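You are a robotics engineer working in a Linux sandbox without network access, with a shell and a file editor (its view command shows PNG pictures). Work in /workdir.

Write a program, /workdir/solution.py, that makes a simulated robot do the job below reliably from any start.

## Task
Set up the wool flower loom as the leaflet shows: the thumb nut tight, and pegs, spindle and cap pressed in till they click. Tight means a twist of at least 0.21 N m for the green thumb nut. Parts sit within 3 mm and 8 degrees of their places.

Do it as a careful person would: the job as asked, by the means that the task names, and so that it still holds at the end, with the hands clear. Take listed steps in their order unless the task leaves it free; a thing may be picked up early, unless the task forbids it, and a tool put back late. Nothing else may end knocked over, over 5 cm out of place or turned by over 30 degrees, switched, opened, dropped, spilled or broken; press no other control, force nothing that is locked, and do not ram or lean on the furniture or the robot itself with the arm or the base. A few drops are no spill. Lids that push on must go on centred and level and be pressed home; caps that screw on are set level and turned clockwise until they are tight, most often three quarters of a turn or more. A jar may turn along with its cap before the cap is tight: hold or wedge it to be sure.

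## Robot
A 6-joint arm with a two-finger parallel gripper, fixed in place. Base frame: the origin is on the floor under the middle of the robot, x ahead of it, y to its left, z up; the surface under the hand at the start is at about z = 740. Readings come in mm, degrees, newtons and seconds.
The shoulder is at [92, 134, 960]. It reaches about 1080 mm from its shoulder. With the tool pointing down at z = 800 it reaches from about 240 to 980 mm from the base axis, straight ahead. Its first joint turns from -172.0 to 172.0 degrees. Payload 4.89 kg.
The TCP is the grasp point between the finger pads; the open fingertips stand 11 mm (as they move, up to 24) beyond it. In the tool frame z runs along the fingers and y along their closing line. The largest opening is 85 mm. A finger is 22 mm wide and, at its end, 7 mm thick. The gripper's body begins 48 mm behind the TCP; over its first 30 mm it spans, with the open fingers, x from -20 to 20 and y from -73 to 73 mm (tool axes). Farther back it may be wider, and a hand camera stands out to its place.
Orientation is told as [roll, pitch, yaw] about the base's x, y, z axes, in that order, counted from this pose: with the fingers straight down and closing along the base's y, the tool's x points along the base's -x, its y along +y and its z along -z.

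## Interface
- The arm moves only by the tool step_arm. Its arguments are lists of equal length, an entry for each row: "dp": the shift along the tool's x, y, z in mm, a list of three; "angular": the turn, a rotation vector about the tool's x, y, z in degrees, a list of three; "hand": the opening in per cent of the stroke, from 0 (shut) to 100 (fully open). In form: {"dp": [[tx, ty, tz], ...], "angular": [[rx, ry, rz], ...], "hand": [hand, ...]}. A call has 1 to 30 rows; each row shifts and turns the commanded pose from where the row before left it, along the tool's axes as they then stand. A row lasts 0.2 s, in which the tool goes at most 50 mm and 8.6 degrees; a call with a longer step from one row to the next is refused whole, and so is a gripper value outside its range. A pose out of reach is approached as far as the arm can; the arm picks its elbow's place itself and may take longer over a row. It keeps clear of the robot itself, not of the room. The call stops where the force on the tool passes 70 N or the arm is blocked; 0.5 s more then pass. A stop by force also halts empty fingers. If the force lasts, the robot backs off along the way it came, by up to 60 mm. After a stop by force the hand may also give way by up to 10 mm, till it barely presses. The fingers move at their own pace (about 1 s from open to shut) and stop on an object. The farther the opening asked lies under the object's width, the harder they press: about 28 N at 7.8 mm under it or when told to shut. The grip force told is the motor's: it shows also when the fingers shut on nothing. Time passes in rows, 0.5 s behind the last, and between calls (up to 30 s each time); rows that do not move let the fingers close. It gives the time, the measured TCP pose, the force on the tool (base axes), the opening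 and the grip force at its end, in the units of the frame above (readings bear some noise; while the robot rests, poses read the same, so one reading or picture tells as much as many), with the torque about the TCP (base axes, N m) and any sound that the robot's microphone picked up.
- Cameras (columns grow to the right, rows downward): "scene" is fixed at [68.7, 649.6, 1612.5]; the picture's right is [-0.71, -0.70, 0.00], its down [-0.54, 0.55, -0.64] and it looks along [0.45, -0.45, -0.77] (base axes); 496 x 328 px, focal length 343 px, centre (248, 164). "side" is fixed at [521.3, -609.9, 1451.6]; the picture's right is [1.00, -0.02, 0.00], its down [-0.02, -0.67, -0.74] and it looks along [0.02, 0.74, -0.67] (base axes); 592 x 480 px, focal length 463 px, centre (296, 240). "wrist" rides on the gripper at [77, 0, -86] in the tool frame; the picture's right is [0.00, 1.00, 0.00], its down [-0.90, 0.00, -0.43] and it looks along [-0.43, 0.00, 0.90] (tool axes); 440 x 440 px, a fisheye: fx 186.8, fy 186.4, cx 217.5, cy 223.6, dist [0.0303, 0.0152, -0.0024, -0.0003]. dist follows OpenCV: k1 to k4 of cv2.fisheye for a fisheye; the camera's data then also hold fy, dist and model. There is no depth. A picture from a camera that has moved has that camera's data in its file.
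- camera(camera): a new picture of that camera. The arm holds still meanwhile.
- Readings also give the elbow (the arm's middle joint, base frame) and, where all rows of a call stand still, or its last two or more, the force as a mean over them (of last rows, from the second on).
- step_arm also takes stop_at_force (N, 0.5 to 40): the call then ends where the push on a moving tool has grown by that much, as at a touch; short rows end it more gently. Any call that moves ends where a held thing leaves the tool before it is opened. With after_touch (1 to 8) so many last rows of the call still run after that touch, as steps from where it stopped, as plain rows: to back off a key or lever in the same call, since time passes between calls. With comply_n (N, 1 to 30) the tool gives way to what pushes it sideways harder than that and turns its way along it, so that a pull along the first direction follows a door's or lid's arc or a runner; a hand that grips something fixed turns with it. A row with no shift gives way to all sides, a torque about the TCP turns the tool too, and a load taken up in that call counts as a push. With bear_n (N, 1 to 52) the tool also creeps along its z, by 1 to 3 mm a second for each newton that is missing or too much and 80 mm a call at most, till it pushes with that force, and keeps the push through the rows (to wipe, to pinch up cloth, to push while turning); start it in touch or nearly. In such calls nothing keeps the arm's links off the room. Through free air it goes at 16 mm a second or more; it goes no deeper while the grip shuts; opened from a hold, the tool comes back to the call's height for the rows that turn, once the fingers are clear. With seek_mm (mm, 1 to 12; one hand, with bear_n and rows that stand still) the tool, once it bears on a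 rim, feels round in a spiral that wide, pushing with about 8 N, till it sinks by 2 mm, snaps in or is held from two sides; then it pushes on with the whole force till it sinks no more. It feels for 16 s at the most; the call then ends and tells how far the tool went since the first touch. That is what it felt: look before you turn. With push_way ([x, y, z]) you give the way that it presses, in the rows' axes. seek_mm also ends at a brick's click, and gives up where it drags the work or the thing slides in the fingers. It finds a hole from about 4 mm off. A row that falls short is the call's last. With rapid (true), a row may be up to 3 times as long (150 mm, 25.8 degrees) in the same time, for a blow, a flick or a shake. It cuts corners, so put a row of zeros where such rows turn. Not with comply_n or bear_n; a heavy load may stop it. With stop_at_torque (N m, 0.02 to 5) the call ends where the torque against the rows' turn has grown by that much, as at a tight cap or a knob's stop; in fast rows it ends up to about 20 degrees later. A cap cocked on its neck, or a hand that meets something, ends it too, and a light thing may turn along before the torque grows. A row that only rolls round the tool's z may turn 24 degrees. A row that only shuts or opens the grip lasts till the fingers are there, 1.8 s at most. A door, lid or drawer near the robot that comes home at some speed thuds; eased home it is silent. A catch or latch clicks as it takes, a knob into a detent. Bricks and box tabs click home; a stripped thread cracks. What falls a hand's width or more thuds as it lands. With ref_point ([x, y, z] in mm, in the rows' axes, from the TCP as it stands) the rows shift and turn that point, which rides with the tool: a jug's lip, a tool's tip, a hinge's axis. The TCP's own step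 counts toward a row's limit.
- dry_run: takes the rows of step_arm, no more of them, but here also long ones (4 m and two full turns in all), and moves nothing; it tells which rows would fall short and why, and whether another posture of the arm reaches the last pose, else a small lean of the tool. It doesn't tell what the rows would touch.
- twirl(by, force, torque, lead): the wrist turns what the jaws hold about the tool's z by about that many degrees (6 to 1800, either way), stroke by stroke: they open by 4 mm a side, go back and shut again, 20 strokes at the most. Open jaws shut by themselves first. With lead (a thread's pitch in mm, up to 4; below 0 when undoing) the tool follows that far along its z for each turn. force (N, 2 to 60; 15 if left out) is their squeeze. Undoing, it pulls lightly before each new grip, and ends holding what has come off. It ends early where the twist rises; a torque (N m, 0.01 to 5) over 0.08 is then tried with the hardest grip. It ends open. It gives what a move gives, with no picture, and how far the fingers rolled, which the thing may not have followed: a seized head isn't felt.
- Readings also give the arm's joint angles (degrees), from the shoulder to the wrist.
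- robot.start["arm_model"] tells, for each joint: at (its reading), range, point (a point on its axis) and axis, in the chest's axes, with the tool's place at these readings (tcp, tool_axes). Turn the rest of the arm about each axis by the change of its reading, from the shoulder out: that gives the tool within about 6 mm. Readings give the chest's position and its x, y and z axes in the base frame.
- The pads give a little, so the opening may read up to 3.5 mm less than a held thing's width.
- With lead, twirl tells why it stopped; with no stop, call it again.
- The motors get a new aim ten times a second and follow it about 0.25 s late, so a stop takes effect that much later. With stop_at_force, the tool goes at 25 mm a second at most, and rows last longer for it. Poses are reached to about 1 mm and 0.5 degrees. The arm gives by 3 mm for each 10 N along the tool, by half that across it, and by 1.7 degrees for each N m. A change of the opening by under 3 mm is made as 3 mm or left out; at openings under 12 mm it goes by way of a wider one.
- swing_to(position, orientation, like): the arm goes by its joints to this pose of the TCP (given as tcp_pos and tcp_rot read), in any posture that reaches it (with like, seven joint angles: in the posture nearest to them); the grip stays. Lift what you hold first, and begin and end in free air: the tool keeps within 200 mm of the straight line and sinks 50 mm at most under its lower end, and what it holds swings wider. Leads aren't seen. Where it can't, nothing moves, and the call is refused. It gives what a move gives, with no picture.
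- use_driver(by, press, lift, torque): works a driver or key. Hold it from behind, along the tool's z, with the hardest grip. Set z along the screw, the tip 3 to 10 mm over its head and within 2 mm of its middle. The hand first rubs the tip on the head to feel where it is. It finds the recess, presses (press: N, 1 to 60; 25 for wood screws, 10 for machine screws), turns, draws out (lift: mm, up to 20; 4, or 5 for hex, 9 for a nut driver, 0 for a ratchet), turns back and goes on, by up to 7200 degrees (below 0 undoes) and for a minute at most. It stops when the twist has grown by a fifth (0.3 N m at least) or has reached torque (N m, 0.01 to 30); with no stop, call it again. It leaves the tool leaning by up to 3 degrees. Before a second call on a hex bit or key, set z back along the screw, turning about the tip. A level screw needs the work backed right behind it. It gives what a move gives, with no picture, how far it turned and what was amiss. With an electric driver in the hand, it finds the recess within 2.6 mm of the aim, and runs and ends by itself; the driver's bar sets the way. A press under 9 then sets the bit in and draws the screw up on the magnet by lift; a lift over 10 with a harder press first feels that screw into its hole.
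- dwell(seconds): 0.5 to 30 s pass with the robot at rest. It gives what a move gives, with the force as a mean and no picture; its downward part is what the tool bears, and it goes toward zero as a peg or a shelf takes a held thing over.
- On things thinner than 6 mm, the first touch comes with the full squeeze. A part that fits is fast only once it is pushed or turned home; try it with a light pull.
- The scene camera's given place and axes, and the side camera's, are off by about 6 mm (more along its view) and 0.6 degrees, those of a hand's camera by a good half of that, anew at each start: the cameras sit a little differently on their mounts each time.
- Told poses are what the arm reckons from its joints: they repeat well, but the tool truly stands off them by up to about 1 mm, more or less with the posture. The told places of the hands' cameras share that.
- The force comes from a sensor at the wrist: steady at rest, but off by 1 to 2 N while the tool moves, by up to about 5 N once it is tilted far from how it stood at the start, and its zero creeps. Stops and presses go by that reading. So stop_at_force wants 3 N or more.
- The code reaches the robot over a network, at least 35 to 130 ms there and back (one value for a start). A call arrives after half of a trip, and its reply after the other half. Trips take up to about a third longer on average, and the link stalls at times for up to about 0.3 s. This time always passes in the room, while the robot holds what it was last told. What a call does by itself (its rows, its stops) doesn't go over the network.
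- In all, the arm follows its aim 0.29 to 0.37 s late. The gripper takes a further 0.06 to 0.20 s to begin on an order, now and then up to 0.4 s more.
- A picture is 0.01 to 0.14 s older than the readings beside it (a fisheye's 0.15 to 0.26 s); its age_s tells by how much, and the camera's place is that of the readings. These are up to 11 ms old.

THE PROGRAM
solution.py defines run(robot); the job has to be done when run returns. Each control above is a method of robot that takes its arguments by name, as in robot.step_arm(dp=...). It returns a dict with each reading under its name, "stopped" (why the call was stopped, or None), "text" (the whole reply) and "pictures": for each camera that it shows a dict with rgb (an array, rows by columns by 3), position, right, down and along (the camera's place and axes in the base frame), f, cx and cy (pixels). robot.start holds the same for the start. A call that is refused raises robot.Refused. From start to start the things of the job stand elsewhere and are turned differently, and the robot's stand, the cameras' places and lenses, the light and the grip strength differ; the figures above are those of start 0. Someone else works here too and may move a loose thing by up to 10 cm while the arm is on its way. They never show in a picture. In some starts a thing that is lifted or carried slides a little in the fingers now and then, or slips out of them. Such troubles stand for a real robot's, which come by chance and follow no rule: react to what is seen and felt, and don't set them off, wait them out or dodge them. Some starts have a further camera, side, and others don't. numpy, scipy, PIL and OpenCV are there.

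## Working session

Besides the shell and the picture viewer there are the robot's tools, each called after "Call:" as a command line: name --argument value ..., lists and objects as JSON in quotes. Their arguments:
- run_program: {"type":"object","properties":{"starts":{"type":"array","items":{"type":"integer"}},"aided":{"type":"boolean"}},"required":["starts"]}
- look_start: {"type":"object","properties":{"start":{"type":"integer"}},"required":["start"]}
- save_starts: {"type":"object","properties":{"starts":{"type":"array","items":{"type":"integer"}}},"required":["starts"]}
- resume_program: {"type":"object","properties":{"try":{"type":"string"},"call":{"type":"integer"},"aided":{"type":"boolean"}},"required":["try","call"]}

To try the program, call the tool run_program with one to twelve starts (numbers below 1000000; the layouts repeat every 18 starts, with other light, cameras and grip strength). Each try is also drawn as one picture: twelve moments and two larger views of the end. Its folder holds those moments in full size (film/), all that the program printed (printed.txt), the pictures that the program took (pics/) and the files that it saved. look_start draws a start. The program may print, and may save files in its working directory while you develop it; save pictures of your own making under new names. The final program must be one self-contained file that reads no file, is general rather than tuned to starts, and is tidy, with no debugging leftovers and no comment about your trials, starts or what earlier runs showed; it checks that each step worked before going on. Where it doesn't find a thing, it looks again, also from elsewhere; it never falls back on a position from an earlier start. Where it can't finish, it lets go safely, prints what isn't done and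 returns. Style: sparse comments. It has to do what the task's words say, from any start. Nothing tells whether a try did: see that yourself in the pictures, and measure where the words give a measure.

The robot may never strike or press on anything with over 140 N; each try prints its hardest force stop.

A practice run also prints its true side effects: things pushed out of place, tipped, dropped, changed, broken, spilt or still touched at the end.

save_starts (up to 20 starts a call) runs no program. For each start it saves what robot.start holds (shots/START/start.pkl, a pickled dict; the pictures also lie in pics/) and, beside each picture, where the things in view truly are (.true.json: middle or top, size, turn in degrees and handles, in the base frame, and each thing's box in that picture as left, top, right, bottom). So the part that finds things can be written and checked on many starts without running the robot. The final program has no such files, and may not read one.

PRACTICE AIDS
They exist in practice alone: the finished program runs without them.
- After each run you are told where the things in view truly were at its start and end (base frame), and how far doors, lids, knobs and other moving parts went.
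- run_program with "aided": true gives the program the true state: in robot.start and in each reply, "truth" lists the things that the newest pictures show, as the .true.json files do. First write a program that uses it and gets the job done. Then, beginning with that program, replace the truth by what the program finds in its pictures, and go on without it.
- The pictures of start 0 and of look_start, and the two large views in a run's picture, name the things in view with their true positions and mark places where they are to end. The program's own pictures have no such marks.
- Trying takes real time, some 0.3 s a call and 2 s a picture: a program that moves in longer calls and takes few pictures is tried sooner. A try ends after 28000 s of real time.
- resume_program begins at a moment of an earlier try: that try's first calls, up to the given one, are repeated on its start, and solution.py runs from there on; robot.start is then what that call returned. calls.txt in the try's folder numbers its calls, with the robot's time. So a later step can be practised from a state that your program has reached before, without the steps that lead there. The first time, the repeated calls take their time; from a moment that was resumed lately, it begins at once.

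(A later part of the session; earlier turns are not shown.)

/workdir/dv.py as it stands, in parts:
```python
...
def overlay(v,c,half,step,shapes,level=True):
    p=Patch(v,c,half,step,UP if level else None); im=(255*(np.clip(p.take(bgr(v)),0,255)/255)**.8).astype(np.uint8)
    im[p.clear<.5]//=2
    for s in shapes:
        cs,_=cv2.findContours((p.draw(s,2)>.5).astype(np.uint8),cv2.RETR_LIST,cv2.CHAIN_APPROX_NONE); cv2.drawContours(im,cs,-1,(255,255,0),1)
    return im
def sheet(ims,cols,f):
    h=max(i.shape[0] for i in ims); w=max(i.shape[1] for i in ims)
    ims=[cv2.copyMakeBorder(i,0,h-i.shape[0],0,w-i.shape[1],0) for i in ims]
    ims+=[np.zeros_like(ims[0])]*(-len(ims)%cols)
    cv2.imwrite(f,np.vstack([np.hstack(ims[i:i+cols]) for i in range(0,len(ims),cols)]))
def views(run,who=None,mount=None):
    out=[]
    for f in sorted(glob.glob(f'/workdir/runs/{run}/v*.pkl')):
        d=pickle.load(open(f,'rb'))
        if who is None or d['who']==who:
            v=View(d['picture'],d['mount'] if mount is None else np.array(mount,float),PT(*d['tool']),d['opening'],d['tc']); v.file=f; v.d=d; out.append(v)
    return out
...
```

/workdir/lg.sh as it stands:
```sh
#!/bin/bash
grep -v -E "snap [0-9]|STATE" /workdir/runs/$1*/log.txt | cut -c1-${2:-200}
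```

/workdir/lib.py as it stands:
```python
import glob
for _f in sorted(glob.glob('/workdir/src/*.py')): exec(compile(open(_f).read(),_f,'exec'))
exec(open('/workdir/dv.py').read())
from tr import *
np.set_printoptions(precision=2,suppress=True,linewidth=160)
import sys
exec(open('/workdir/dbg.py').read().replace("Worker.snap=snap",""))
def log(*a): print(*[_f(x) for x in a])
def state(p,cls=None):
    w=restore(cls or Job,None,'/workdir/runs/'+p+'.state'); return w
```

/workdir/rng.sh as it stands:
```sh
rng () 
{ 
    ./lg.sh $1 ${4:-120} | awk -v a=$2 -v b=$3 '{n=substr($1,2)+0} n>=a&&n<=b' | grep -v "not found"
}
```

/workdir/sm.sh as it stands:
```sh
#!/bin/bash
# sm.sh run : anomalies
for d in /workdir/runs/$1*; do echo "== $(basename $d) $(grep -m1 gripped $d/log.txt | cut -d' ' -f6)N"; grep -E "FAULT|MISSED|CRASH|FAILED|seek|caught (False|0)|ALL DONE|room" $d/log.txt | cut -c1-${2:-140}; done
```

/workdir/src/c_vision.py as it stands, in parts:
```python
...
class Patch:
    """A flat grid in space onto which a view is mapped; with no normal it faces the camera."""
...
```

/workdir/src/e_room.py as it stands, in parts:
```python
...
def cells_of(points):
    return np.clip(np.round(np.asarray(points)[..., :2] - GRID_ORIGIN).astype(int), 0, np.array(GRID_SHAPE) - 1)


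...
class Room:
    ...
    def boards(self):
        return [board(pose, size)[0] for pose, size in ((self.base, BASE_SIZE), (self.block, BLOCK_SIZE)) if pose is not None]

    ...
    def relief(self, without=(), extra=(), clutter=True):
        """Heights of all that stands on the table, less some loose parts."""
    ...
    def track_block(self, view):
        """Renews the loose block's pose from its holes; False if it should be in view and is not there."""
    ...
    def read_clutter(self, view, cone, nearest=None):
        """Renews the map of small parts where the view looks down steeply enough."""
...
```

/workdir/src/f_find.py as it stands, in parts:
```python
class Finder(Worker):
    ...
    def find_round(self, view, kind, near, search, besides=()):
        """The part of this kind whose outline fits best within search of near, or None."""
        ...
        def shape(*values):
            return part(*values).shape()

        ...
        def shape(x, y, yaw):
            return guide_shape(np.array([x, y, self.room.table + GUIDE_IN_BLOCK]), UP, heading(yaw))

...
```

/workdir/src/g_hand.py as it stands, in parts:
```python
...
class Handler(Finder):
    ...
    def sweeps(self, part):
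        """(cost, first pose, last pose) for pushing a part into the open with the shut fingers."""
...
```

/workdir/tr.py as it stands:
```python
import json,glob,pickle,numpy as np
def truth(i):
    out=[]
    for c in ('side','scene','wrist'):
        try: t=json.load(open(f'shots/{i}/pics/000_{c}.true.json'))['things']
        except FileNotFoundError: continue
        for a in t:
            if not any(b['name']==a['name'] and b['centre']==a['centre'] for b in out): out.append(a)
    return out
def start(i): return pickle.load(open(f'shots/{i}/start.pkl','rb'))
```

Call:
run_program --starts '[111,112,113,114,115,116,117,118,119,120,121,122]'

```text
start 111: the program ran to its end; ended at 1273 s after 505 calls; force stops 0; side effects: none; picture: runs/040_start111/film.png
truly, at the start (base frame, mm): white petal disc middle [680.0, 561.0, 755.0], turned -173.0 degrees; orange wool bobbin middle [655.0, 738.0, 770.0], turned -140.0 degrees; blue yarn guide middle [637.0, -10.0, 782.0], turned -90.0 degrees; green thumb nut middle [456.0, 657.0, 748.0], turned -123.0 degrees; orange loom peg middle [621.0, -178.0, 747.0], turned 122.0 degrees; orange loom peg middle [465.0, 358.0, 747.0], turned -147.0 degrees; orange loom peg middle [662.0, -60.0, 747.0], turned -54.0 degrees; orange loom peg middle [714.0, -2.0, 747.0], turned 40.0 degrees; yellow loom peg middle [460.0, 154.0, 747.0], turned 105.0 degrees; yellow loom peg middle [482.0, 8.0, 747.0], turned 43.0 degrees; yellow loom peg middle [698.0, 294.0, 747.0], turned -17.0 degrees; yellow loom peg middle [700.0, -81.0, 747.0], turned 57.0 degrees; wooden spindle middle [469.0, 272.0, 750.0], turned 89.0 degrees; red spindle cap middle [418.0, -65.0, 750.0], turned 95.0 degrees; peg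 block middle [595.0, 32.0, 750.0], turned -90.0 degrees
truly, at the end (base frame, mm): white petal disc middle [605.0, 355.0, 777.0], turned -90.0 degrees; orange wool bobbin middle [629.0, 195.0, 797.0], turned -171.0 degrees; blue yarn guide middle [560.0, 245.0, 782.0], turned -90.0 degrees; green thumb nut middle [605.0, 355.0, 800.0], turned 179.0 degrees; orange loom peg middle [547.0, 355.0, 793.0], turned 163.0 degrees; orange loom peg middle [605.0, 297.0, 793.0], turned -52.0 degrees; orange loom peg middle [605.0, 413.0, 793.0], turned 65.0 degrees; orange loom peg middle [663.0, 355.0, 793.0], turned -21.0 degrees; yellow loom peg middle [572.0, 388.0, 785.0], turned 108.0 degrees; yellow loom peg middle [572.0, 322.0, 785.0], turned -79.0 degrees; yellow loom peg middle [639.0, 322.0, 785.0], turned 11.0 degrees; yellow loom peg middle [638.0, 388.0, 785.0], turned 69.0 degrees; wooden spindle middle [630.0, 195.0, 794.0], turned 118.0 degrees; red spindle cap middle [630.0, 195.0, 839.0], turned -103.0 degrees; peg block middle [595.0, 32.0, 750.0], turned -90.0 degrees; leaflet middle [925.0, 287.0, 873.0], turned -82.0 degrees

start 112: the program ran to its end; ended at 1144 s after 461 calls; force stops 0; side effects: none; picture: runs/040_start112/film.png
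truly, at the start (base frame, mm): white petal disc middle [614.0, 579.0, 755.0], turned 3.0 degrees; orange wool bobbin middle [840.0, 542.0, 770.0], turned -59.0 degrees; blue yarn guide middle [737.0, -10.0, 782.0], turned -90.0 degrees; green thumb nut middle [845.0, 459.0, 748.0], turned -49.0 degrees; orange loom peg middle [641.0, 143.0, 747.0], turned 180.0 degrees; orange loom peg middle [580.0, 132.0, 747.0], turned -148.0 degrees; orange loom peg middle [620.0, -111.0, 747.0], turned 139.0 degrees; orange loom peg middle [801.0, 223.0, 747.0], turned 9.0 degrees; yellow loom peg middle [784.0, -97.0, 747.0], turned 140.0 degrees; yellow loom peg middle [585.0, 46.0, 747.0], turned 179.0 degrees; yellow loom peg middle [581.0, 327.0, 747.0], turned 69.0 degrees; yellow loom peg middle [810.0, 57.0, 747.0], turned -103.0 degrees; wooden spindle middle [557.0, 222.0, 750.0], turned -101.0 degrees; red spindle cap middle [701.0, -226.0, 750.0], turned -38.0 degrees; peg block middle [695.0, 32.0, 750.0], turned -90.0 degrees
truly, at the end (base frame, mm): white petal disc middle [705.0, 355.0, 777.0], turned -90.0 degrees; orange wool bobbin middle [730.0, 195.0, 797.0], turned -77.0 degrees; blue yarn guide middle [660.0, 245.0, 782.0], turned -90.0 degrees; green thumb nut middle [705.0, 355.0, 800.0], turned 0.0 degrees; orange loom peg middle [705.0, 297.0, 793.0], turned -36.0 degrees; orange loom peg middle [763.0, 355.0, 793.0], turned -87.0 degrees; orange loom peg middle [647.0, 356.0, 793.0], turned 147.0 degrees; orange loom peg middle [705.0, 414.0, 793.0], turned 89.0 degrees; yellow loom peg middle [738.0, 389.0, 785.0], turned 108.0 degrees; yellow loom peg middle [672.0, 322.0, 785.0], turned -112.0 degrees; yellow loom peg middle [738.0, 322.0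, 785.0], turned -57.0 degrees; yellow loom peg middle [672.0, 389.0, 785.0], turned 102.0 degrees; wooden spindle middle [730.0, 195.0, 794.0], turned -69.0 degrees; red spindle cap middle [730.0, 195.0, 839.0], turned -6.0 degrees; peg block middle [695.0, 32.0, 750.0], turned -90.0 degrees; leaflet middle [1019.0, 229.0, 873.0], turned -78.0 degrees

start 113: the program ran to its end; ended at 1321 s after 513 calls; force stops 0; side effects: none; picture: runs/040_start113/film.png
truly, at the start (base frame, mm): white petal disc middle [802.0, 575.0, 755.0], turned 59.0 degrees; orange wool bobbin middle [506.0, 691.0, 770.0], turned 73.0 degrees; blue yarn guide middle [687.0, -60.0, 782.0], turned -90.0 degrees; green thumb nut middle [489.0, 415.0, 748.0], turned 140.0 degrees; orange loom peg middle [749.0, 276.0, 747.0], turned 92.0 degrees; orange loom peg middle [567.0, -114.0, 747.0], turned -16.0 degrees; orange loom peg middle [773.0, 138.0, 747.0], turned 112.0 degrees; orange loom peg middle [697.0, -117.0, 747.0], turned -72.0 degrees; yellow loom peg middle [716.0, 9.0, 747.0], turned -167.0 degrees; yellow loom peg middle [558.0, -71.0, 747.0], turned 153.0 degrees; yellow loom peg middle [582.0, -238.0, 747.0], turned 172.0 degrees; yellow loom peg middle [770.0, 15.0, 747.0], turned -51.0 degrees; wooden spindle middle [538.0, 134.0, 750.0], turned 118.0 degrees; red spindle cap middle [684.0, -166.0, 750.0], turned -167.0 degrees
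truly, at the end (base frame, mm): white petal disc middle [655.0, 305.0, 777.0], turned -89.0 degrees; orange wool bobbin middle [679.0, 145.0, 797.0], turned 31.0 degrees; blue yarn guide middle [610.0, 195.0, 782.0], turned -90.0 degrees; green thumb nut middle [655.0, 305.0, 800.0], turned 104.0 degrees; orange loom peg middle [656.0, 247.0, 793.0], turned 9.0 degrees; orange loom peg middle [713.0, 306.0, 793.0], turned -61.0 degrees; orange loom peg middle [597.0, 305.0, 793.0], turned 168.0 degrees; orange loom peg middle [654.0, 363.0, 793.0], turned 67.0 degrees; yellow loom peg middle [688.0, 339.0, 785.0], turned 66.0 degrees; yellow loom peg middle [622.0, 272.0, 785.0], turned -86.0 degrees; yellow loom peg middle [621.0, 338.0, 785.0], turned 88.0 degrees; yellow loom peg middle [688.0, 272.0, 785.0], turned -94.0 degrees; wooden spindle middle [680.0, 145.0, 794.0], turned 20.0 degrees; red spindle cap middle [680.0, 145.0, 839.0], turned -141.0 degrees; peg block middle [645.0, -18.0, 750.0], turned -90.0 degrees; leaflet middle [951.0, 243.0, 873.0], turned -91.0 degrees

start 114: the program ran to its end; ended at 1275 s after 510 calls; force stops 0; side effects: none; picture: runs/040_start114/film.png
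truly, at the start (base frame, mm): white petal disc middle [578.0, 511.0, 755.0], turned 147.0 degrees; orange wool bobbin middle [841.0, 582.0, 770.0], turned -45.0 degrees; blue yarn guide middle [687.0, -60.0, 782.0], turned -90.0 degrees; green thumb nut middle [866.0, 653.0, 748.0], turned 150.0 degrees; orange loom peg middle [780.0, 279.0, 747.0], turned -130.0 degrees; orange loom peg middle [719.0, -26.0, 747.0], turned -102.0 degrees; orange loom peg middle [633.0, -223.0, 747.0], turned -135.0 degrees; orange loom peg middle [647.0, -124.0, 747.0], turned 55.0 degrees; yellow loom peg middle [567.0, 188.0, 747.0], turned 14.0 degrees; yellow loom peg middle [558.0, 135.0, 747.0], turned -137.0 degrees; yellow loom peg middle [742.0, -136.0, 747.0], turned -33.0 degrees; yellow loom peg middle [543.0, -11.0, 747.0], turned -98.0 degrees; wooden spindle middle [801.0, 111.0, 750.0], turned -96.0 degrees; red spindle cap middle [770.0, -62.0, 750.0], turned -72.0 degrees
truly, at the end (base frame, mm): white petal disc middle [655.0, 305.0, 777.0], turned -90.0 degrees; orange wool bobbin middle [680.0, 145.0, 797.0], turned -68.0 degrees; blue yarn guide middle [610.0, 195.0, 782.0], turned -90.0 degrees; green thumb nut middle [655.0, 305.0, 800.0], turned 116.0 degrees; orange loom peg middle [597.0, 306.0, 793.0], turned 144.0 degrees; orange loom peg middle [655.0, 247.0, 793.0], turned -56.0 degrees; orange loom peg middle [713.0, 305.0, 793.0], turned -39.0 degrees; orange loom peg middle [655.0, 363.0, 793.0], turned 90.0 degrees; yellow loom peg middle [622.0, 339.0, 785.0], turned 88.0 degrees; yellow loom peg middle [621.0, 272.0, 785.0], turned -93.0 degrees; yellow loom peg middle [688.0, 272.0, 785.0], turned 16.0 degrees; yellow loom peg middle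 [688.0, 338.0, 785.0], turned 66.0 degrees; wooden spindle middle [680.0, 145.0, 794.0], turned 1.0 degrees; red spindle cap middle [680.0, 145.0, 839.0], turned -65.0 degrees; peg block middle [645.0, -18.0, 750.0], turned -90.0 degrees; leaflet middle [980.0, 269.0, 873.0], turned -86.0 degrees

start 115: the program ran to its end; ended at 1147 s after 443 calls; force stops 0; side effects: none; picture: runs/040_start115/film.png
truly, at the start (base frame, mm): white petal disc middle [705.0, 631.0, 755.0], turned 157.0 degrees; orange wool bobbin middle [465.0, 809.0, 770.0], turned 31.0 degrees; blue yarn guide middle [586.0, 1.0, 782.0], turned -121.0 degrees; green thumb nut middle [397.0, 614.0, 748.0], turned -165.0 degrees; orange loom peg middle [544.0, 291.0, 747.0], turned 85.0 degrees; orange loom peg middle [533.0, 378.0, 747.0], turned 89.0 degrees; orange loom peg middle [798.0, 123.0, 747.0], turned 122.0 degrees; orange loom peg middle [788.0, 16.0, 747.0], turned -84.0 degrees; yellow loom peg middle [759.0, -9.0, 747.0], turned 57.0 degrees; yellow loom peg middle [698.0, 193.0, 747.0], turned 61.0 degrees; yellow loom peg middle [546.0, 352.0, 747.0], turned 168.0 degrees; yellow loom peg middle [558.0, -118.0, 747.0], turned -116.0 degrees; wooden spindle middle [774.0, 427.0, 750.0], turned -108.0 degrees; red spindle cap middle [825.0, -122.0, 750.0], turned 120.0 degrees; peg block middle [571.0, 59.0, 750.0], turned -121.0 degrees
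truly, at the end (base frame, mm): white petal disc middle [655.0, 405.0, 777.0], turned -90.0 degrees; orange wool bobbin middle [680.0, 244.0, 797.0], turned -9.0 degrees; blue yarn guide middle [610.0, 295.0, 782.0], turned -90.0 degrees; green thumb nut middle [655.0, 405.0, 800.0], turned 129.0 degrees; orange loom peg middle [655.0, 347.0, 793.0], turned -77.0 degrees; orange loom peg middle [713.0, 405.0, 793.0], turned -12.0 degrees; orange loom peg middle [597.0, 406.0, 793.0], turned 176.0 degrees; orange loom peg middle [655.0, 463.0, 793.0], turned 94.0 degrees; yellow loom peg middle [688.0, 372.0, 785.0], turned -45.0 degrees; yellow loom peg middle [688.0, 439.0, 785.0], turned 115.0 degrees; yellow loom peg middle [622.0, 439.0, 785.0], turned -28.0 degrees; yellow loom peg middle [622.0, 372.0, 785.0], turned -101.0 degrees; wooden spindle middle [680.0, 245.0, 794.0], turned 1.0 degrees; red spindle cap middle [680.0, 245.0, 839.0], turned 128.0 degrees; peg block middle [571.0, 59.0, 750.0], turned -121.0 degrees; leaflet middle [965.0, 393.0, 873.0], turned -83.0 degrees

start 116: the program ran to its end; ended at 1275 s after 491 calls; force stops 0; side effects: none; picture: runs/040_start116/film.png
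truly, at the start (base frame, mm): white petal disc middle [470.0, 353.0, 755.0], turned 64.0 degrees; orange wool bobbin middle [654.0, 373.0, 770.0], turned 58.0 degrees; blue yarn guide middle [712.0, -131.0, 782.0], turned -86.0 degrees; green thumb nut middle [739.0, 435.0, 748.0], turned 142.0 degrees; orange loom peg middle [785.0, -98.0, 747.0], turned -14.0 degrees; orange loom peg middle [540.0, -33.0, 747.0], turned -42.0 degrees; orange loom peg middle [536.0, -241.0, 747.0], turned 139.0 degrees; orange loom peg middle [756.0, 153.0, 747.0], turned 153.0 degrees; yellow loom peg middle [582.0, -226.0, 747.0], turned -67.0 degrees; yellow loom peg middle [525.0, -140.0, 747.0], turned -54.0 degrees; yellow loom peg middle [533.0, 167.0, 747.0], turned -168.0 degrees; yellow loom peg middle [805.0, -29.0, 747.0], turned -1.0 degrees; wooden spindle middle [784.0, 67.0, 750.0], turned -87.0 degrees; red spindle cap middle [672.0, -330.0, 750.0], turned -105.0 degrees
truly, at the end (base frame, mm): white petal disc middle [655.0, 255.0, 777.0], turned -90.0 degrees; orange wool bobbin middle [679.0, 95.0, 797.0], turned 19.0 degrees; blue yarn guide middle [610.0, 145.0, 782.0], turned -90.0 degrees; green thumb nut middle [655.0, 255.0, 800.0], turned 118.0 degrees; orange loom peg middle [655.0, 197.0, 793.0], turned -84.0 degrees; orange loom peg middle [713.0, 255.0, 793.0], turned -52.0 degrees; orange loom peg middle [655.0, 313.0, 793.0], turned 144.0 degrees; orange loom peg middle [597.0, 256.0, 793.0], turned 152.0 degrees; yellow loom peg middle [622.0, 289.0, 785.0], turned 148.0 degrees; yellow loom peg middle [622.0, 222.0, 785.0], turned -111.0 degrees; yellow loom peg middle [688.0, 222.0, 785.0], turned -31.0 degrees; yellow loom peg middle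 [688.0, 289.0, 785.0], turned -17.0 degrees; wooden spindle middle [680.0, 95.0, 794.0], turned 39.0 degrees; red spindle cap middle [680.0, 95.0, 839.0], turned -71.0 degrees; peg block middle [667.0, -93.0, 750.0], turned -86.0 degrees; leaflet middle [968.0, 228.0, 873.0], turned -97.0 degrees

start 117: the program ran to its end; ended at 1217 s after 502 calls; force stops 0; side effects: none; picture: runs/040_start117/film.png
truly, at the start (base frame, mm): white petal disc middle [481.0, 584.0, 755.0], turned 146.0 degrees; orange wool bobbin middle [682.0, 696.0, 770.0], turned -145.0 degrees; blue yarn guide middle [637.0, -10.0, 782.0], turned -90.0 degrees; green thumb nut middle [590.0, 781.0, 748.0], turned -165.0 degrees; orange loom peg middle [599.0, -122.0, 747.0], turned -150.0 degrees; orange loom peg middle [466.0, 224.0, 747.0], turned 66.0 degrees; orange loom peg middle [483.0, 100.0, 747.0], turned -21.0 degrees; orange loom peg middle [514.0, 169.0, 747.0], turned 4.0 degrees; yellow loom peg middle [721.0, 8.0, 747.0], turned -100.0 degrees; yellow loom peg middle [696.0, -69.0, 747.0], turned -28.0 degrees; yellow loom peg middle [679.0, 40.0, 747.0], turned -10.0 degrees; yellow loom peg middle [675.0, -126.0, 747.0], turned -140.0 degrees; wooden spindle middle [461.0, -54.0, 750.0], turned -78.0 degrees; red spindle cap middle [515.0, -129.0, 750.0], turned -167.0 degrees; peg block middle [595.0, 32.0, 750.0], turned -90.0 degrees
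truly, at the end (base frame, mm): white petal disc middle [605.0, 355.0, 777.0], turned -90.0 degrees; orange wool bobbin middle [630.0, 195.0, 797.0], turned -172.0 degrees; blue yarn guide middle [560.0, 245.0, 782.0], turned -90.0 degrees; green thumb nut middle [605.0, 355.0, 800.0], turned 146.0 degrees; orange loom peg middle [605.0, 297.0, 793.0], turned -80.0 degrees; orange loom peg middle [605.0, 413.0, 793.0], turned 63.0 degrees; orange loom peg middle [663.0, 356.0, 793.0], turned -73.0 degrees; orange loom peg middle [547.0, 355.0, 793.0], turned 153.0 degrees; yellow loom peg middle [571.0, 388.0, 785.0], turned 107.0 degrees; yellow loom peg middle [638.0, 389.0, 785.0], turned 69.0 degrees; yellow loom peg middle [638.0, 322.0, 785.0], turned -20.0 degrees; yellow loom peg middle [572.0, 322.0, 785.0], turned -104.0 degrees; wooden spindle middle [630.0, 195.0, 794.0], turned 69.0 degrees; red spindle cap middle [630.0, 195.0, 839.0], turned -136.0 degrees; peg block middle [595.0, 32.0, 750.0], turned -90.0 degrees; leaflet middle [896.0, 313.0, 873.0], turned -100.0 degrees

start 118: the program ran to its end; ended at 1283 s after 507 calls; force stops 0; side effects: none; picture: runs/040_start118/film.png
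truly, at the start (base frame, mm): white petal disc middle [869.0, 472.0, 755.0], turned 160.0 degrees; orange wool bobbin middle [677.0, 468.0, 770.0], turned -134.0 degrees; blue yarn guide middle [779.0, -74.0, 782.0], turned -88.0 degrees; green thumb nut middle [787.0, 735.0, 748.0], turned 137.0 degrees; orange loom peg middle [661.0, -159.0, 747.0], turned -25.0 degrees; orange loom peg middle [608.0, 197.0, 747.0], turned -154.0 degrees; orange loom peg middle [729.0, 62.0, 747.0], turned -100.0 degrees; orange loom peg middle [825.0, 40.0, 747.0], turned 33.0 degrees; yellow loom peg middle [660.0, 4.0, 747.0], turned 144.0 degrees; yellow loom peg middle [642.0, 255.0, 747.0], turned 89.0 degrees; yellow loom peg middle [788.0, -197.0, 747.0], turned -166.0 degrees; yellow loom peg middle [857.0, -53.0, 747.0], turned 99.0 degrees; wooden spindle middle [566.0, 97.0, 750.0], turned -81.0 degrees; red spindle cap middle [750.0, -174.0, 750.0], turned 1.0 degrees; peg block middle [735.0, -33.0, 750.0], turned -88.0 degrees
truly, at the end (base frame, mm): white petal disc middle [755.0, 305.0, 777.0], turned -90.0 degrees; orange wool bobbin middle [780.0, 145.0, 797.0], turned -159.0 degrees; blue yarn guide middle [710.0, 195.0, 782.0], turned -90.0 degrees; green thumb nut middle [755.0, 305.0, 800.0], turned 99.0 degrees; orange loom peg middle [697.0, 304.0, 793.0], turned 171.0 degrees; orange loom peg middle [813.0, 305.0, 793.0], turned -70.0 degrees; orange loom peg middle [756.0, 247.0, 793.0], turned -60.0 degrees; orange loom peg middle [755.0, 363.0, 793.0], turned 105.0 degrees; yellow loom peg middle [788.0, 338.0, 785.0], turned 105.0 degrees; yellow loom peg middle [722.0, 271.0, 785.0], turned -103.0 degrees; yellow loom peg middle [789.0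, 272.0, 785.0], turned -84.0 degrees; yellow loom peg middle [722.0, 338.0, 785.0], turned 80.0 degrees; wooden spindle middle [780.0, 145.0, 794.0], turned -62.0 degrees; red spindle cap middle [780.0, 145.0, 839.0], turned 14.0 degrees; peg block middle [735.0, -33.0, 750.0], turned -88.0 degrees; leaflet middle [1054.0, 139.0, 873.0], turned -102.0 degrees

start 119: the program ran to its end; ended at 1407 s after 564 calls; force stops 0; side effects: none; picture: runs/040_start119/film.png
truly, at the start (base frame, mm): white petal disc middle [480.0, 514.0, 755.0], turned -29.0 degrees; orange wool bobbin middle [737.0, 763.0, 770.0], turned 80.0 degrees; blue yarn guide middle [687.0, 40.0, 782.0], turned -90.0 degrees; green thumb nut middle [590.0, 670.0, 748.0], turned 121.0 degrees; orange loom peg middle [604.0, 181.0, 747.0], turned -21.0 degrees; orange loom peg middle [669.0, 186.0, 747.0], turned 97.0 degrees; orange loom peg middle [759.0, 223.0, 747.0], turned 2.0 degrees; orange loom peg middle [578.0, -125.0, 747.0], turned 127.0 degrees; yellow loom peg middle [756.0, 113.0, 747.0], turned -52.0 degrees; yellow loom peg middle [664.0, -86.0, 747.0], turned 148.0 degrees; yellow loom peg middle [698.0, -16.0, 747.0], turned -73.0 degrees; yellow loom peg middle [515.0, 334.0, 747.0], turned -96.0 degrees; wooden spindle middle [754.0, 358.0, 750.0], turned -170.0 degrees; red spindle cap middle [833.0, -66.0, 750.0], turned -104.0 degrees; peg block middle [645.0, 82.0, 750.0], turned -90.0 degrees
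truly, at the end (base frame, mm): white petal disc middle [655.0, 405.0, 777.0], turned -90.0 degrees; orange wool bobbin middle [680.0, 245.0, 797.0], turned 54.0 degrees; blue yarn guide middle [610.0, 295.0, 782.0], turned -90.0 degrees; green thumb nut middle [655.0, 405.0, 800.0], turned 78.0 degrees; orange loom peg middle [655.0, 463.0, 793.0], turned 93.0 degrees; orange loom peg middle [655.0, 347.0, 793.0], turned -27.0 degrees; orange loom peg middle [713.0, 405.0, 793.0], turned -52.0 degrees; orange loom peg middle [597.0, 405.0, 793.0], turned -37.0 degrees; yellow loom peg middle [621.0, 372.0, 785.0], turned -122.0 degrees; yellow loom peg middle [688.0, 438.0, 785.0], turned 112.0 degrees; yellow loom peg middle [688.0, 372.0, 785.0], turned -41.0 degrees; yellow loom peg middle [622.0, 438.0, 785.0], turned 104.0 degrees; wooden spindle middle [680.0, 245.0, 794.0], turned 4.0 degrees; red spindle cap middle [680.0, 245.0, 839.0], turned -100.0 degrees; peg block middle [644.0, 80.0, 750.0], turned -89.0 degrees; leaflet middle [955.0, 325.0, 873.0], turned -77.0 degrees

start 120: the program ran to its end; ended at 1254 s after 504 calls; force stops 0; side effects: none; picture: runs/040_start120/film.png
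truly, at the start (base frame, mm): white petal disc middle [475.0, 488.0, 755.0], turned -114.0 degrees; orange wool bobbin middle [611.0, 676.0, 770.0], turned 144.0 degrees; blue yarn guide middle [689.0, -37.0, 782.0], turned -92.0 degrees; green thumb nut middle [680.0, 546.0, 748.0], turned -141.0 degrees; orange loom peg middle [524.0, 39.0, 747.0], turned 86.0 degrees; orange loom peg middle [572.0, -73.0, 747.0], turned 92.0 degrees; orange loom peg middle [551.0, 170.0, 747.0], turned -143.0 degrees; orange loom peg middle [728.0, -5.0, 747.0], turned 173.0 degrees; yellow loom peg middle [507.0, 233.0, 747.0], turned -53.0 degrees; yellow loom peg middle [592.0, -180.0, 747.0], turned -167.0 degrees; yellow loom peg middle [589.0, -253.0, 747.0], turned -165.0 degrees; yellow loom peg middle [721.0, -167.0, 747.0], turned -138.0 degrees; wooden spindle middle [640.0, -145.0, 750.0], turned -127.0 degrees; red spindle cap middle [663.0, -242.0, 750.0], turned 75.0 degrees; peg block middle [648.0, 6.0, 750.0], turned -92.0 degrees
truly, at the end (base frame, mm): white petal disc middle [655.0, 305.0, 777.0], turned -90.0 degrees; orange wool bobbin middle [680.0, 146.0, 797.0], turned 108.0 degrees; blue yarn guide middle [610.0, 195.0, 782.0], turned -90.0 degrees; green thumb nut middle [655.0, 305.0, 800.0], turned -174.0 degrees; orange loom peg middle [713.0, 304.0, 793.0], turned -45.0 degrees; orange loom peg middle [655.0, 363.0, 793.0], turned 68.0 degrees; orange loom peg middle [655.0, 247.0, 793.0], turned -79.0 degrees; orange loom peg middle [597.0, 305.0, 793.0], turned 122.0 degrees; yellow loom peg middle [688.0, 338.0, 785.0], turned 113.0 degrees; yellow loom peg middle [622.0, 338.0, 785.0], turned -68.0 degrees; yellow loom peg middle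 [622.0, 272.0, 785.0], turned -125.0 degrees; yellow loom peg middle [688.0, 271.0, 785.0], turned -17.0 degrees; wooden spindle middle [680.0, 145.0, 794.0], turned 5.0 degrees; red spindle cap middle [680.0, 145.0, 839.0], turned 108.0 degrees; peg block middle [648.0, 6.0, 750.0], turned -92.0 degrees; leaflet middle [971.0, 175.0, 873.0], turned -85.0 degrees

start 121: the program ran to its end; ended at 1251 s after 503 calls; force stops 0; side effects: none; picture: runs/040_start121/film.png
truly, at the start (base frame, mm): white petal disc middle [558.0, 399.0, 755.0], turned 116.0 degrees; orange wool bobbin middle [713.0, 299.0, 770.0], turned -136.0 degrees; blue yarn guide middle [637.0, -160.0, 782.0], turned -90.0 degrees; green thumb nut middle [802.0, 593.0, 748.0], turned 166.0 degrees; orange loom peg middle [742.0, -141.0, 747.0], turned 77.0 degrees; orange loom peg middle [480.0, 204.0, 747.0], turned 145.0 degrees; orange loom peg middle [556.0, -16.0, 747.0], turned -100.0 degrees; orange loom peg middle [747.0, -66.0, 747.0], turned -4.0 degrees; yellow loom peg middle [528.0, -281.0, 747.0], turned -28.0 degrees; yellow loom peg middle [509.0, 134.0, 747.0], turned -124.0 degrees; yellow loom peg middle [470.0, 88.0, 747.0], turned 160.0 degrees; yellow loom peg middle [477.0, -135.0, 747.0], turned -71.0 degrees; wooden spindle middle [749.0, 76.0, 750.0], turned 4.0 degrees; red spindle cap middle [630.0, -276.0, 750.0], turned -1.0 degrees; peg block middle [595.0, -118.0, 750.0], turned -90.0 degrees
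truly, at the end (base frame, mm): white petal disc middle [605.0, 205.0, 777.0], turned -90.0 degrees; orange wool bobbin middle [630.0, 45.0, 797.0], turned -155.0 degrees; blue yarn guide middle [560.0, 95.0, 782.0], turned -91.0 degrees; green thumb nut middle [605.0, 205.0, 800.0], turned 123.0 degrees; orange loom peg middle [605.0, 263.0, 793.0], turned 62.0 degrees; orange loom peg middle [605.0, 147.0, 793.0], turned -44.0 degrees; orange loom peg middle [663.0, 205.0, 793.0], turned 29.0 degrees; orange loom peg middle [547.0, 205.0, 793.0], turned 173.0 degrees; yellow loom peg middle [572.0, 238.0, 785.0], turned 80.0 degrees; yellow loom peg middle [638.0, 172.0, 785.0], turned -16.0 degrees; yellow loom peg middle [638.0, 239.0, 785.0], turned -53.0 degrees; yellow loom peg middle [572.0, 172.0, 785.0], turned -104.0 degrees; wooden spindle middle [630.0, 45.0, 794.0], turned 16.0 degrees; red spindle cap middle [630.0, 45.0, 839.0], turned 27.0 degrees; peg block middle [594.0, -120.0, 750.0], turned -89.0 degrees; leaflet middle [932.0, 109.0, 873.0], turned -102.0 degrees

start 122: the program ran to its end; ended at 1247 s after 474 calls; force stops 0; side effects: none; picture: runs/040_start122/film.png
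truly, at the start (base frame, mm): white petal disc middle [439.0, 475.0, 755.0], turned -151.0 degrees; orange wool bobbin middle [666.0, 684.0, 770.0], turned 89.0 degrees; blue yarn guide middle [724.0, 23.0, 782.0], turned -81.0 degrees; green thumb nut middle [657.0, 754.0, 748.0], turned -25.0 degrees; orange loom peg middle [776.0, 346.0, 747.0], turned 55.0 degrees; orange loom peg middle [678.0, -172.0, 747.0], turned 172.0 degrees; orange loom peg middle [512.0, -38.0, 747.0], turned 175.0 degrees; orange loom peg middle [530.0, 44.0, 747.0], turned -150.0 degrees; yellow loom peg middle [772.0, 261.0, 747.0], turned 49.0 degrees; yellow loom peg middle [754.0, 63.0, 747.0], turned 69.0 degrees; yellow loom peg middle [685.0, -93.0, 747.0], turned 14.0 degrees; yellow loom peg middle [589.0, 101.0, 747.0], turned -32.0 degrees; wooden spindle middle [518.0, 272.0, 750.0], turned -121.0 degrees; red spindle cap middle [789.0, -138.0, 750.0], turned 152.0 degrees
truly, at the end (base frame, mm): white petal disc middle [655.0, 355.0, 777.0], turned -90.0 degrees; orange wool bobbin middle [680.0, 195.0, 797.0], turned 59.0 degrees; blue yarn guide middle [610.0, 245.0, 782.0], turned -90.0 degrees; green thumb nut middle [655.0, 355.0, 800.0], turned -96.0 degrees; orange loom peg middle [597.0, 355.0, 793.0], turned 149.0 degrees; orange loom peg middle [655.0, 297.0, 793.0], turned -63.0 degrees; orange loom peg middle [655.0, 413.0, 793.0], turned 81.0 degrees; orange loom peg middle [713.0, 355.0, 793.0], turned -30.0 degrees; yellow loom peg middle [689.0, 322.0, 785.0], turned -34.0 degrees; yellow loom peg middle [622.0, 322.0, 785.0], turned -80.0 degrees; yellow loom peg middle [622.0, 388.0, 785.0], turned 80.0 degrees; yellow loom peg middle [689.0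, 389.0, 785.0], turned 120.0 degrees; wooden spindle middle [680.0, 195.0, 794.0], turned 57.0 degrees; red spindle cap middle [680.0, 195.0, 839.0], turned 178.0 degrees; peg block middle [676.0, 57.0, 750.0], turned -81.0 degrees; leaflet middle [951.0, 209.0, 873.0], turned -81.0 degrees
```

```bash
cd /workdir; ./sm.sh 040 110 | grep -v -E "sweep room|swept room|neighbour room"; cat runs/040_start111/log.txt | grep twirl
```

```text
== 040_start111 37.0N
[456] seek [0.08, -0.42, 71.38] [-1.0, -0.3, -14.2] stopped in row 3: it sank and bears agai 
[505] ALL DONE cpu 28.0
== 040_start112 32.7N
[461] ALL DONE cpu 26.91
== 040_start113 44.5N
[124] FAULT there is no room for the fingers at the yellow 
[128] FAULT there is no room for the fingers at the yellow 
[132] FAULT there is no room for the fingers at the yellow 
[136] FAULT there is no room for the fingers at the yellow 
[140] FAULT there is no room for the fingers at the yellow 
[513] ALL DONE cpu 41.76
== 040_start114 31.7N
[282] seek [0.7, -1.49, 8.51] [0.3, 0.9, -7.8] stopped in row 3: it sank and bears agai 
[439] seek [-0.41, -0.58, 9.46] [0.1, 0.9, -8.5] stopped in row 3: it sank and bears agai 
[510] ALL DONE cpu 37.52
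== 040_start115 35.7N
[443] ALL DONE cpu 25.68
== 040_start116 40.0N
[310] FAULT the orange was lost in lifting 
[491] ALL DONE cpu 32.04
== 040_start117 33.9N
[502] ALL DONE cpu 28.92
== 040_start118 41.2N
[39] FAULT the arm was stopped on its way: stopped in row 6: the held thing left the tool; the commanded pose 
[51] FAULT the arm was stopped on its way: stopped in row 5: the held thing left the tool; the commanded pose 
[507] ALL DONE cpu 29.79
== 040_start119 34.9N
[315] FAULT the arm was stopped on its way: stopped in row 25: the held thing left the tool; the commanded pos
[403] FAULT the arm was stopped on its way: stopped in row 8: the held thing left the tool; the commanded pose
[490] seek [2.63, -0.91, 11.4] [-1.0, 1.4, -2.0]  
[564] ALL DONE cpu 50.3
== 040_start120 43.5N
[36] MISSED the disc has been moved
[56] seek [0.58, 1.28, 46.43] [-0.7, -0.9, -0.2] stopped in row 3: it sank and bears agai 
[200] FAULT the arm was stopped on its way: stopped in row 20: the held thing left the tool; the commanded pos
[426] seek [0.58, 1.26, 10.28] [0.0, 0.5, -1.4]  
[504] ALL DONE cpu 32.11
== 040_start121 41.2N
[305] FAULT the orange has not stayed in its place 
[503] ALL DONE cpu 38.13
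== 040_start122 41.6N
[47] seek [0.37, 0.47, 46.42] [-0.6, -0.6, -42.2] stopped in row 3: it sank and bears agai 
[474] ALL DONE cpu 30.59
[72] twirl 720.0 None 
[74] twirl 720.0 None 
[77] twirl 720.0 None 
[80] twirl 8.0 the twist at the wrist rose to the torque asked for 
```

```bash
cd /workdir; . ./rng.sh; rng 040_start113 108 175 190 | head -60; grep -E "snap|STATE" runs/040_start113/log.txt | sed -n 1,60p | tr '\n' ';' | cut -c1-1500
```

```text
[109] gripped yellow 12 11.5 44.7 [-0.22, 0.27, -0.18]
[114] push 5 [0.57, 0.95, 1.69] 
[115] push 9 [0.57, 0.75, 6.59] 
[120] rests [0.49, -0.48, 5.3]
[121] pressed [0.59, 0.22, -0.2] snap
[122] ===== 4 a yellow peg
[124] found yellow 0.73 [715.42, 10.54, 81.24] 0.94 740.6
[124] fetch ('yellow', [712.31, -9.65, 745.67], [0.152, 0.985, 0.083], 171.2) False None None
[124] FAULT there is no room for the fingers at the yellow 
[128] found yellow 0.76 [715.29, 10.74, 81.24] 0.94 740.6
[128] fetch ('yellow', [712.18, -9.46, 745.67], [0.152, 0.985, 0.083], 171.2) False None None
[128] FAULT there is no room for the fingers at the yellow 
[132] found yellow 0.75 [715.5, 10.35, 81.02] 0.94 740.6
[132] fetch ('yellow', [712.32, -9.83, 745.67], [0.155, 0.984, 0.083], 171.0) False None None
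[132] FAULT there is no room for the fingers at the yellow 
[136] found yellow 0.75 [715.29, 10.51, 81.02] 0.94 740.6
[136] fetch ('yellow', [712.1, -9.67, 745.67], [0.156, 0.984, 0.083], 171.0) False None None
[136] FAULT there is no room for the fingers at the yellow 
[140] found yellow 0.76 [715.4, 10.67, 81.02] 0.94 740.6
[140] fetch ('yellow', [712.21, -9.51, 745.67], [0.156, 0.984, 0.083], 171.0) False None None
[140] FAULT there is no room for the fingers at the yellow 
[144] found yellow 0.71 [715.55, 10.72, 81.31] 0.93 740.6
[144] fetch ('yellow', [712.46, -9.47, 745.67], [0.15, 0.985, 0.083], 171.3) False None (-85.0, 0.0, 44.6, 41.6)
[146] still yellow [0.0, 0.0] 0.24
[149] touch [0.19, -0.16, -1.86]
[151] gripped yellow 41.6 41.4 43.4 [-0.01, -0.26, -1.06]
[158] found yellow 0.62 [760.72, 21.22, 80.94] 0.85 740.6
[158] fetch ('yellow', [757.5, 1.05, 745.67], [0.157, 0.984, 0.083], 170.9) True None (-180.0, 35.24, 25, 12)
[160] still yellow [-0.5, 0.0] 0.48
[163] touch [-0.04, 0.56, -1.08]
[166] gripped yellow 12 11.5 45.0 [-0.14, 0.56, 0.02]
[171] push 5 [0.15, 0.35, 1.65] 
[172] push 9 [0.19, 0.46, 6.25] 
[2] snap 1 survey;[4] snap 2 survey;[6] snap 3 survey;[8] snap 4 survey;[10] snap 5 survey;[12] snap 6 calibrate;[14] snap 7 calibrate;[16] snap 8 calibrate;[18] snap 9 calibrate;[20] snap 10 calibrate;[22] snap 11 calibrate;[24] snap 12 calibrate;[26] snap 13 calibrate;[28] snap 14 calibrate;[32] snap 15 look;[32] STATE s0 call 32;[34] snap 16 look;[36] snap 17 descend;[44] snap 18 bring;[52] snap 19 look;[52] STATE s1 call 52;[54] snap 20 look;[56] snap 21 descend;[82] STATE s2 call 82;[84] snap 22 look;[86] snap 23 descend;[101] snap 24 look;[103] snap 25 descend;[121] pressed [0.59, 0.22, -0.2] snap;[122] STATE s3 call 122;[124] snap 26 look;[128] snap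 27 look;[132] snap 28 look;[136] snap 29 look;[140] snap 30 look;[144] snap 31 look;[146] snap 32 descend;[158] snap 33 look;[160] snap 34 descend;[179] pressed [0.23, -0.25, -0.3] snap;[180] STATE s4 call 180;[182] snap 35 look;[184] snap 36 descend;[206] pressed [0.4, -0.3, -0.2] snap;[207] STATE s5 call 207;[209] snap 37 look;[212] snap 38 descend;[225] snap 39 look;[227] snap 40 descend;[248] pressed [0.65, -0.34, -0.2] snap;[249] STATE s6 call 249;[251] snap 41 look;[253] snap 42 descend;[266] snap 43 look;[268] snap 44 descend;[281] push 15 [0.84, 0.57, 12.65] snap;[287] pressed [0.9, 0.1, 0.0] snap;[288] STATE s7 call 288;[290] snap 45 look;[292] snap 46 descend;
```

```bash
cd /workdir; cat dv.py | head -60
```

```text
import pickle,glob
def L(f,m,tc=None):
    d=pickle.load(open(f,'rb'))
    pic=d['pictures']['wrist'] if 'pictures' in d else d['picture']
    if 'tool' in d: return View(pic,np.array(m,float),PT(*d['tool']),d['opening'],tc)
    return mk(pic,m,85,tc)
def mk(pic,m=np.zeros(6),op=85,tc=None):
    A=np.array([pic[k] for k in ('right','down','along')]); T=np.array([[0,1,0],[-.9028,0,-.43],[-.43,0,.9028]])
    R=A.T@T; p=np.array(pic['position'])-R@[77.3,0,-85.7]
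    return View(pic,np.array(m,float),PT(p,R),op,tc)
def bgr(v): return np.ascontiguousarray(v.rgb[...,::-1])
def flat(v,c,u,w,size,s,grid=5,gamma=.8):
    size=np.broadcast_to(size,2)
    X,Y=np.meshgrid((np.arange(int(size[0]*s))+.5)/s-size[0]/2,(np.arange(int(size[1]*s))+.5)/s-size[1]/2)
    P=np.array(c,float)+X[...,None]*np.array(u)+Y[...,None]*np.array(w)
    uv=v.project(P).astype(np.float32); im=cv2.remap(bgr(v),uv[...,0],uv[...,1],cv2.INTER_CUBIC)
    im=(255*(np.clip(im,0,255)/255)**gamma).astype(np.uint8)
    if grid:
      for i in np.arange(-int(size[0]/2/grid),size[0]/2/grid):
        for j in np.arange(-int(size[1]/2/grid),size[1]/2/grid):
            cv2.circle(im,(int((i*grid+size[0]/2)*s),int((j*grid+size[1]/2)*s)),2 if i==0 or j==0 else 1,(255,255,0) if (i%2==0 and j%2==0) else (255,0,0),-1)
    return im
def face(v,c,size,s,**k):
    a=unit(np.array(c)-v.eye); u=unit(np.cross(a,UP)); return flat(v,c,u,np.cross(a,u),size,s,**k)
def top(v,c,size,s,**k): return flat(v,c,[0,1,0],[1,0,0],size,s,**k)
def overlay(v,c,half,step,shapes,level=True):
    p=Patch(v,c,half,step,UP if level else None); im=(255*(np.clip(p.take(bgr(v)),0,255)/255)**.8).astype(np.uint8)
    im[p.clear<.5]//=2
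    for s in shapes:
        cs,_=cv2.findContours((p.draw(s,2)>.5).astype(np.uint8),cv2.RETR_LIST,cv2.CHAIN_APPROX_NONE); cv2.drawContours(im,cs,-1,(255,255,0),1)
    return im
def sheet(ims,cols,f):
    h=max(i.shape[0] for i in ims); w=max(i.shape[1] for i in ims)
    ims=[cv2.copyMakeBorder(i,0,h-i.shape[0],0,w-i.shape[1],0) for i in ims]
    ims+=[np.zeros_like(ims[0])]*(-len(ims)%cols)
    cv2.imwrite(f,np.vstack([np.hstack(ims[i:i+cols]) for i in range(0,len(ims),cols)]))
def views(run,who=None,mount=None):
    out=[]
    for f in sorted(glob.glob(f'/workdir/runs/{run}/v*.pkl')):
        d=pickle.load(open(f,'rb'))
        if who is None or d['who']==who:
            v=View(d['picture'],d['mount'] if mount is None else np.array(mount,float),PT(*d['tool']),d['opening'],d['tc']); v.file=f; v.d=d; out.append(v)
    return out
class FakeRobot:
    def __init__(s): s.start=start(0)
def room_pic(room,vs,scale=1):
    ims=[room.mosaic(vs,lambda v:v.rgb[...,c],room.table)[1] for c in (2,1,0)]
    patch=room.mosaic(vs[:1],lambda v:v.light,room.table)[0]
    im=(255*(np.clip(np.dstack(ims),0,255)/255)**.8).astype(np.uint8)
    h=room.relief().grown[0][tuple(np.moveaxis(cells_of(patch.points),-1,0))]
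    e=(cv2.morphologyEx(h,cv2.MORPH_GRADIENT,np.ones((2,2)))>1)
    im[e]=(255,0,255)
    return cv2.resize(im,None,fx=scale,fy=scale)
def PT(p,R):
    yaw=bearing(R[:,1])-90
    return Pose(p,yaw,np.degrees(np.arctan2(R[:,2]@heading(yaw),-R[2,2])),R)
```

```bash
cd /workdir; cat > t9.py <<'E'
from lib import *
w=state('040_start113/s3')
vs=views('040_start113','look')
v=[x for x in vs if x.file.endswith('v026.pkl')][0]
w.room.track_block(v); w.room.read_clutter(v,0.85)
part=w.find_round(v,'yellow',np.array([715,10,740.6]),22)
c=np.array([715,10,748.])
im=overlay(v,c,130,0.4,[part.shape()]+[[b] for b in w.room.boards()])
patch=Patch(v,c,130,0.4)
h=w.room.relief().grown[0][tuple(np.moveaxis(cells_of(patch.points),-1,0))]
sheet([im,cv2.applyColorMap(np.clip(h*6,0,255).astype(np.uint8),cv2.COLORMAP_JET)],2,'v/a.png')
print(w.room.base,w.room.block)
print(list(w.sweeps(part)))
E
python3 t9.py
```

```text
found yellow 0.73 [715.41, 10.53, 81.24] 0.94 740.6
[654.86 252.51 762.6    0.17] [645.81 -15.88 760.6   -0.1 ]
[]
```

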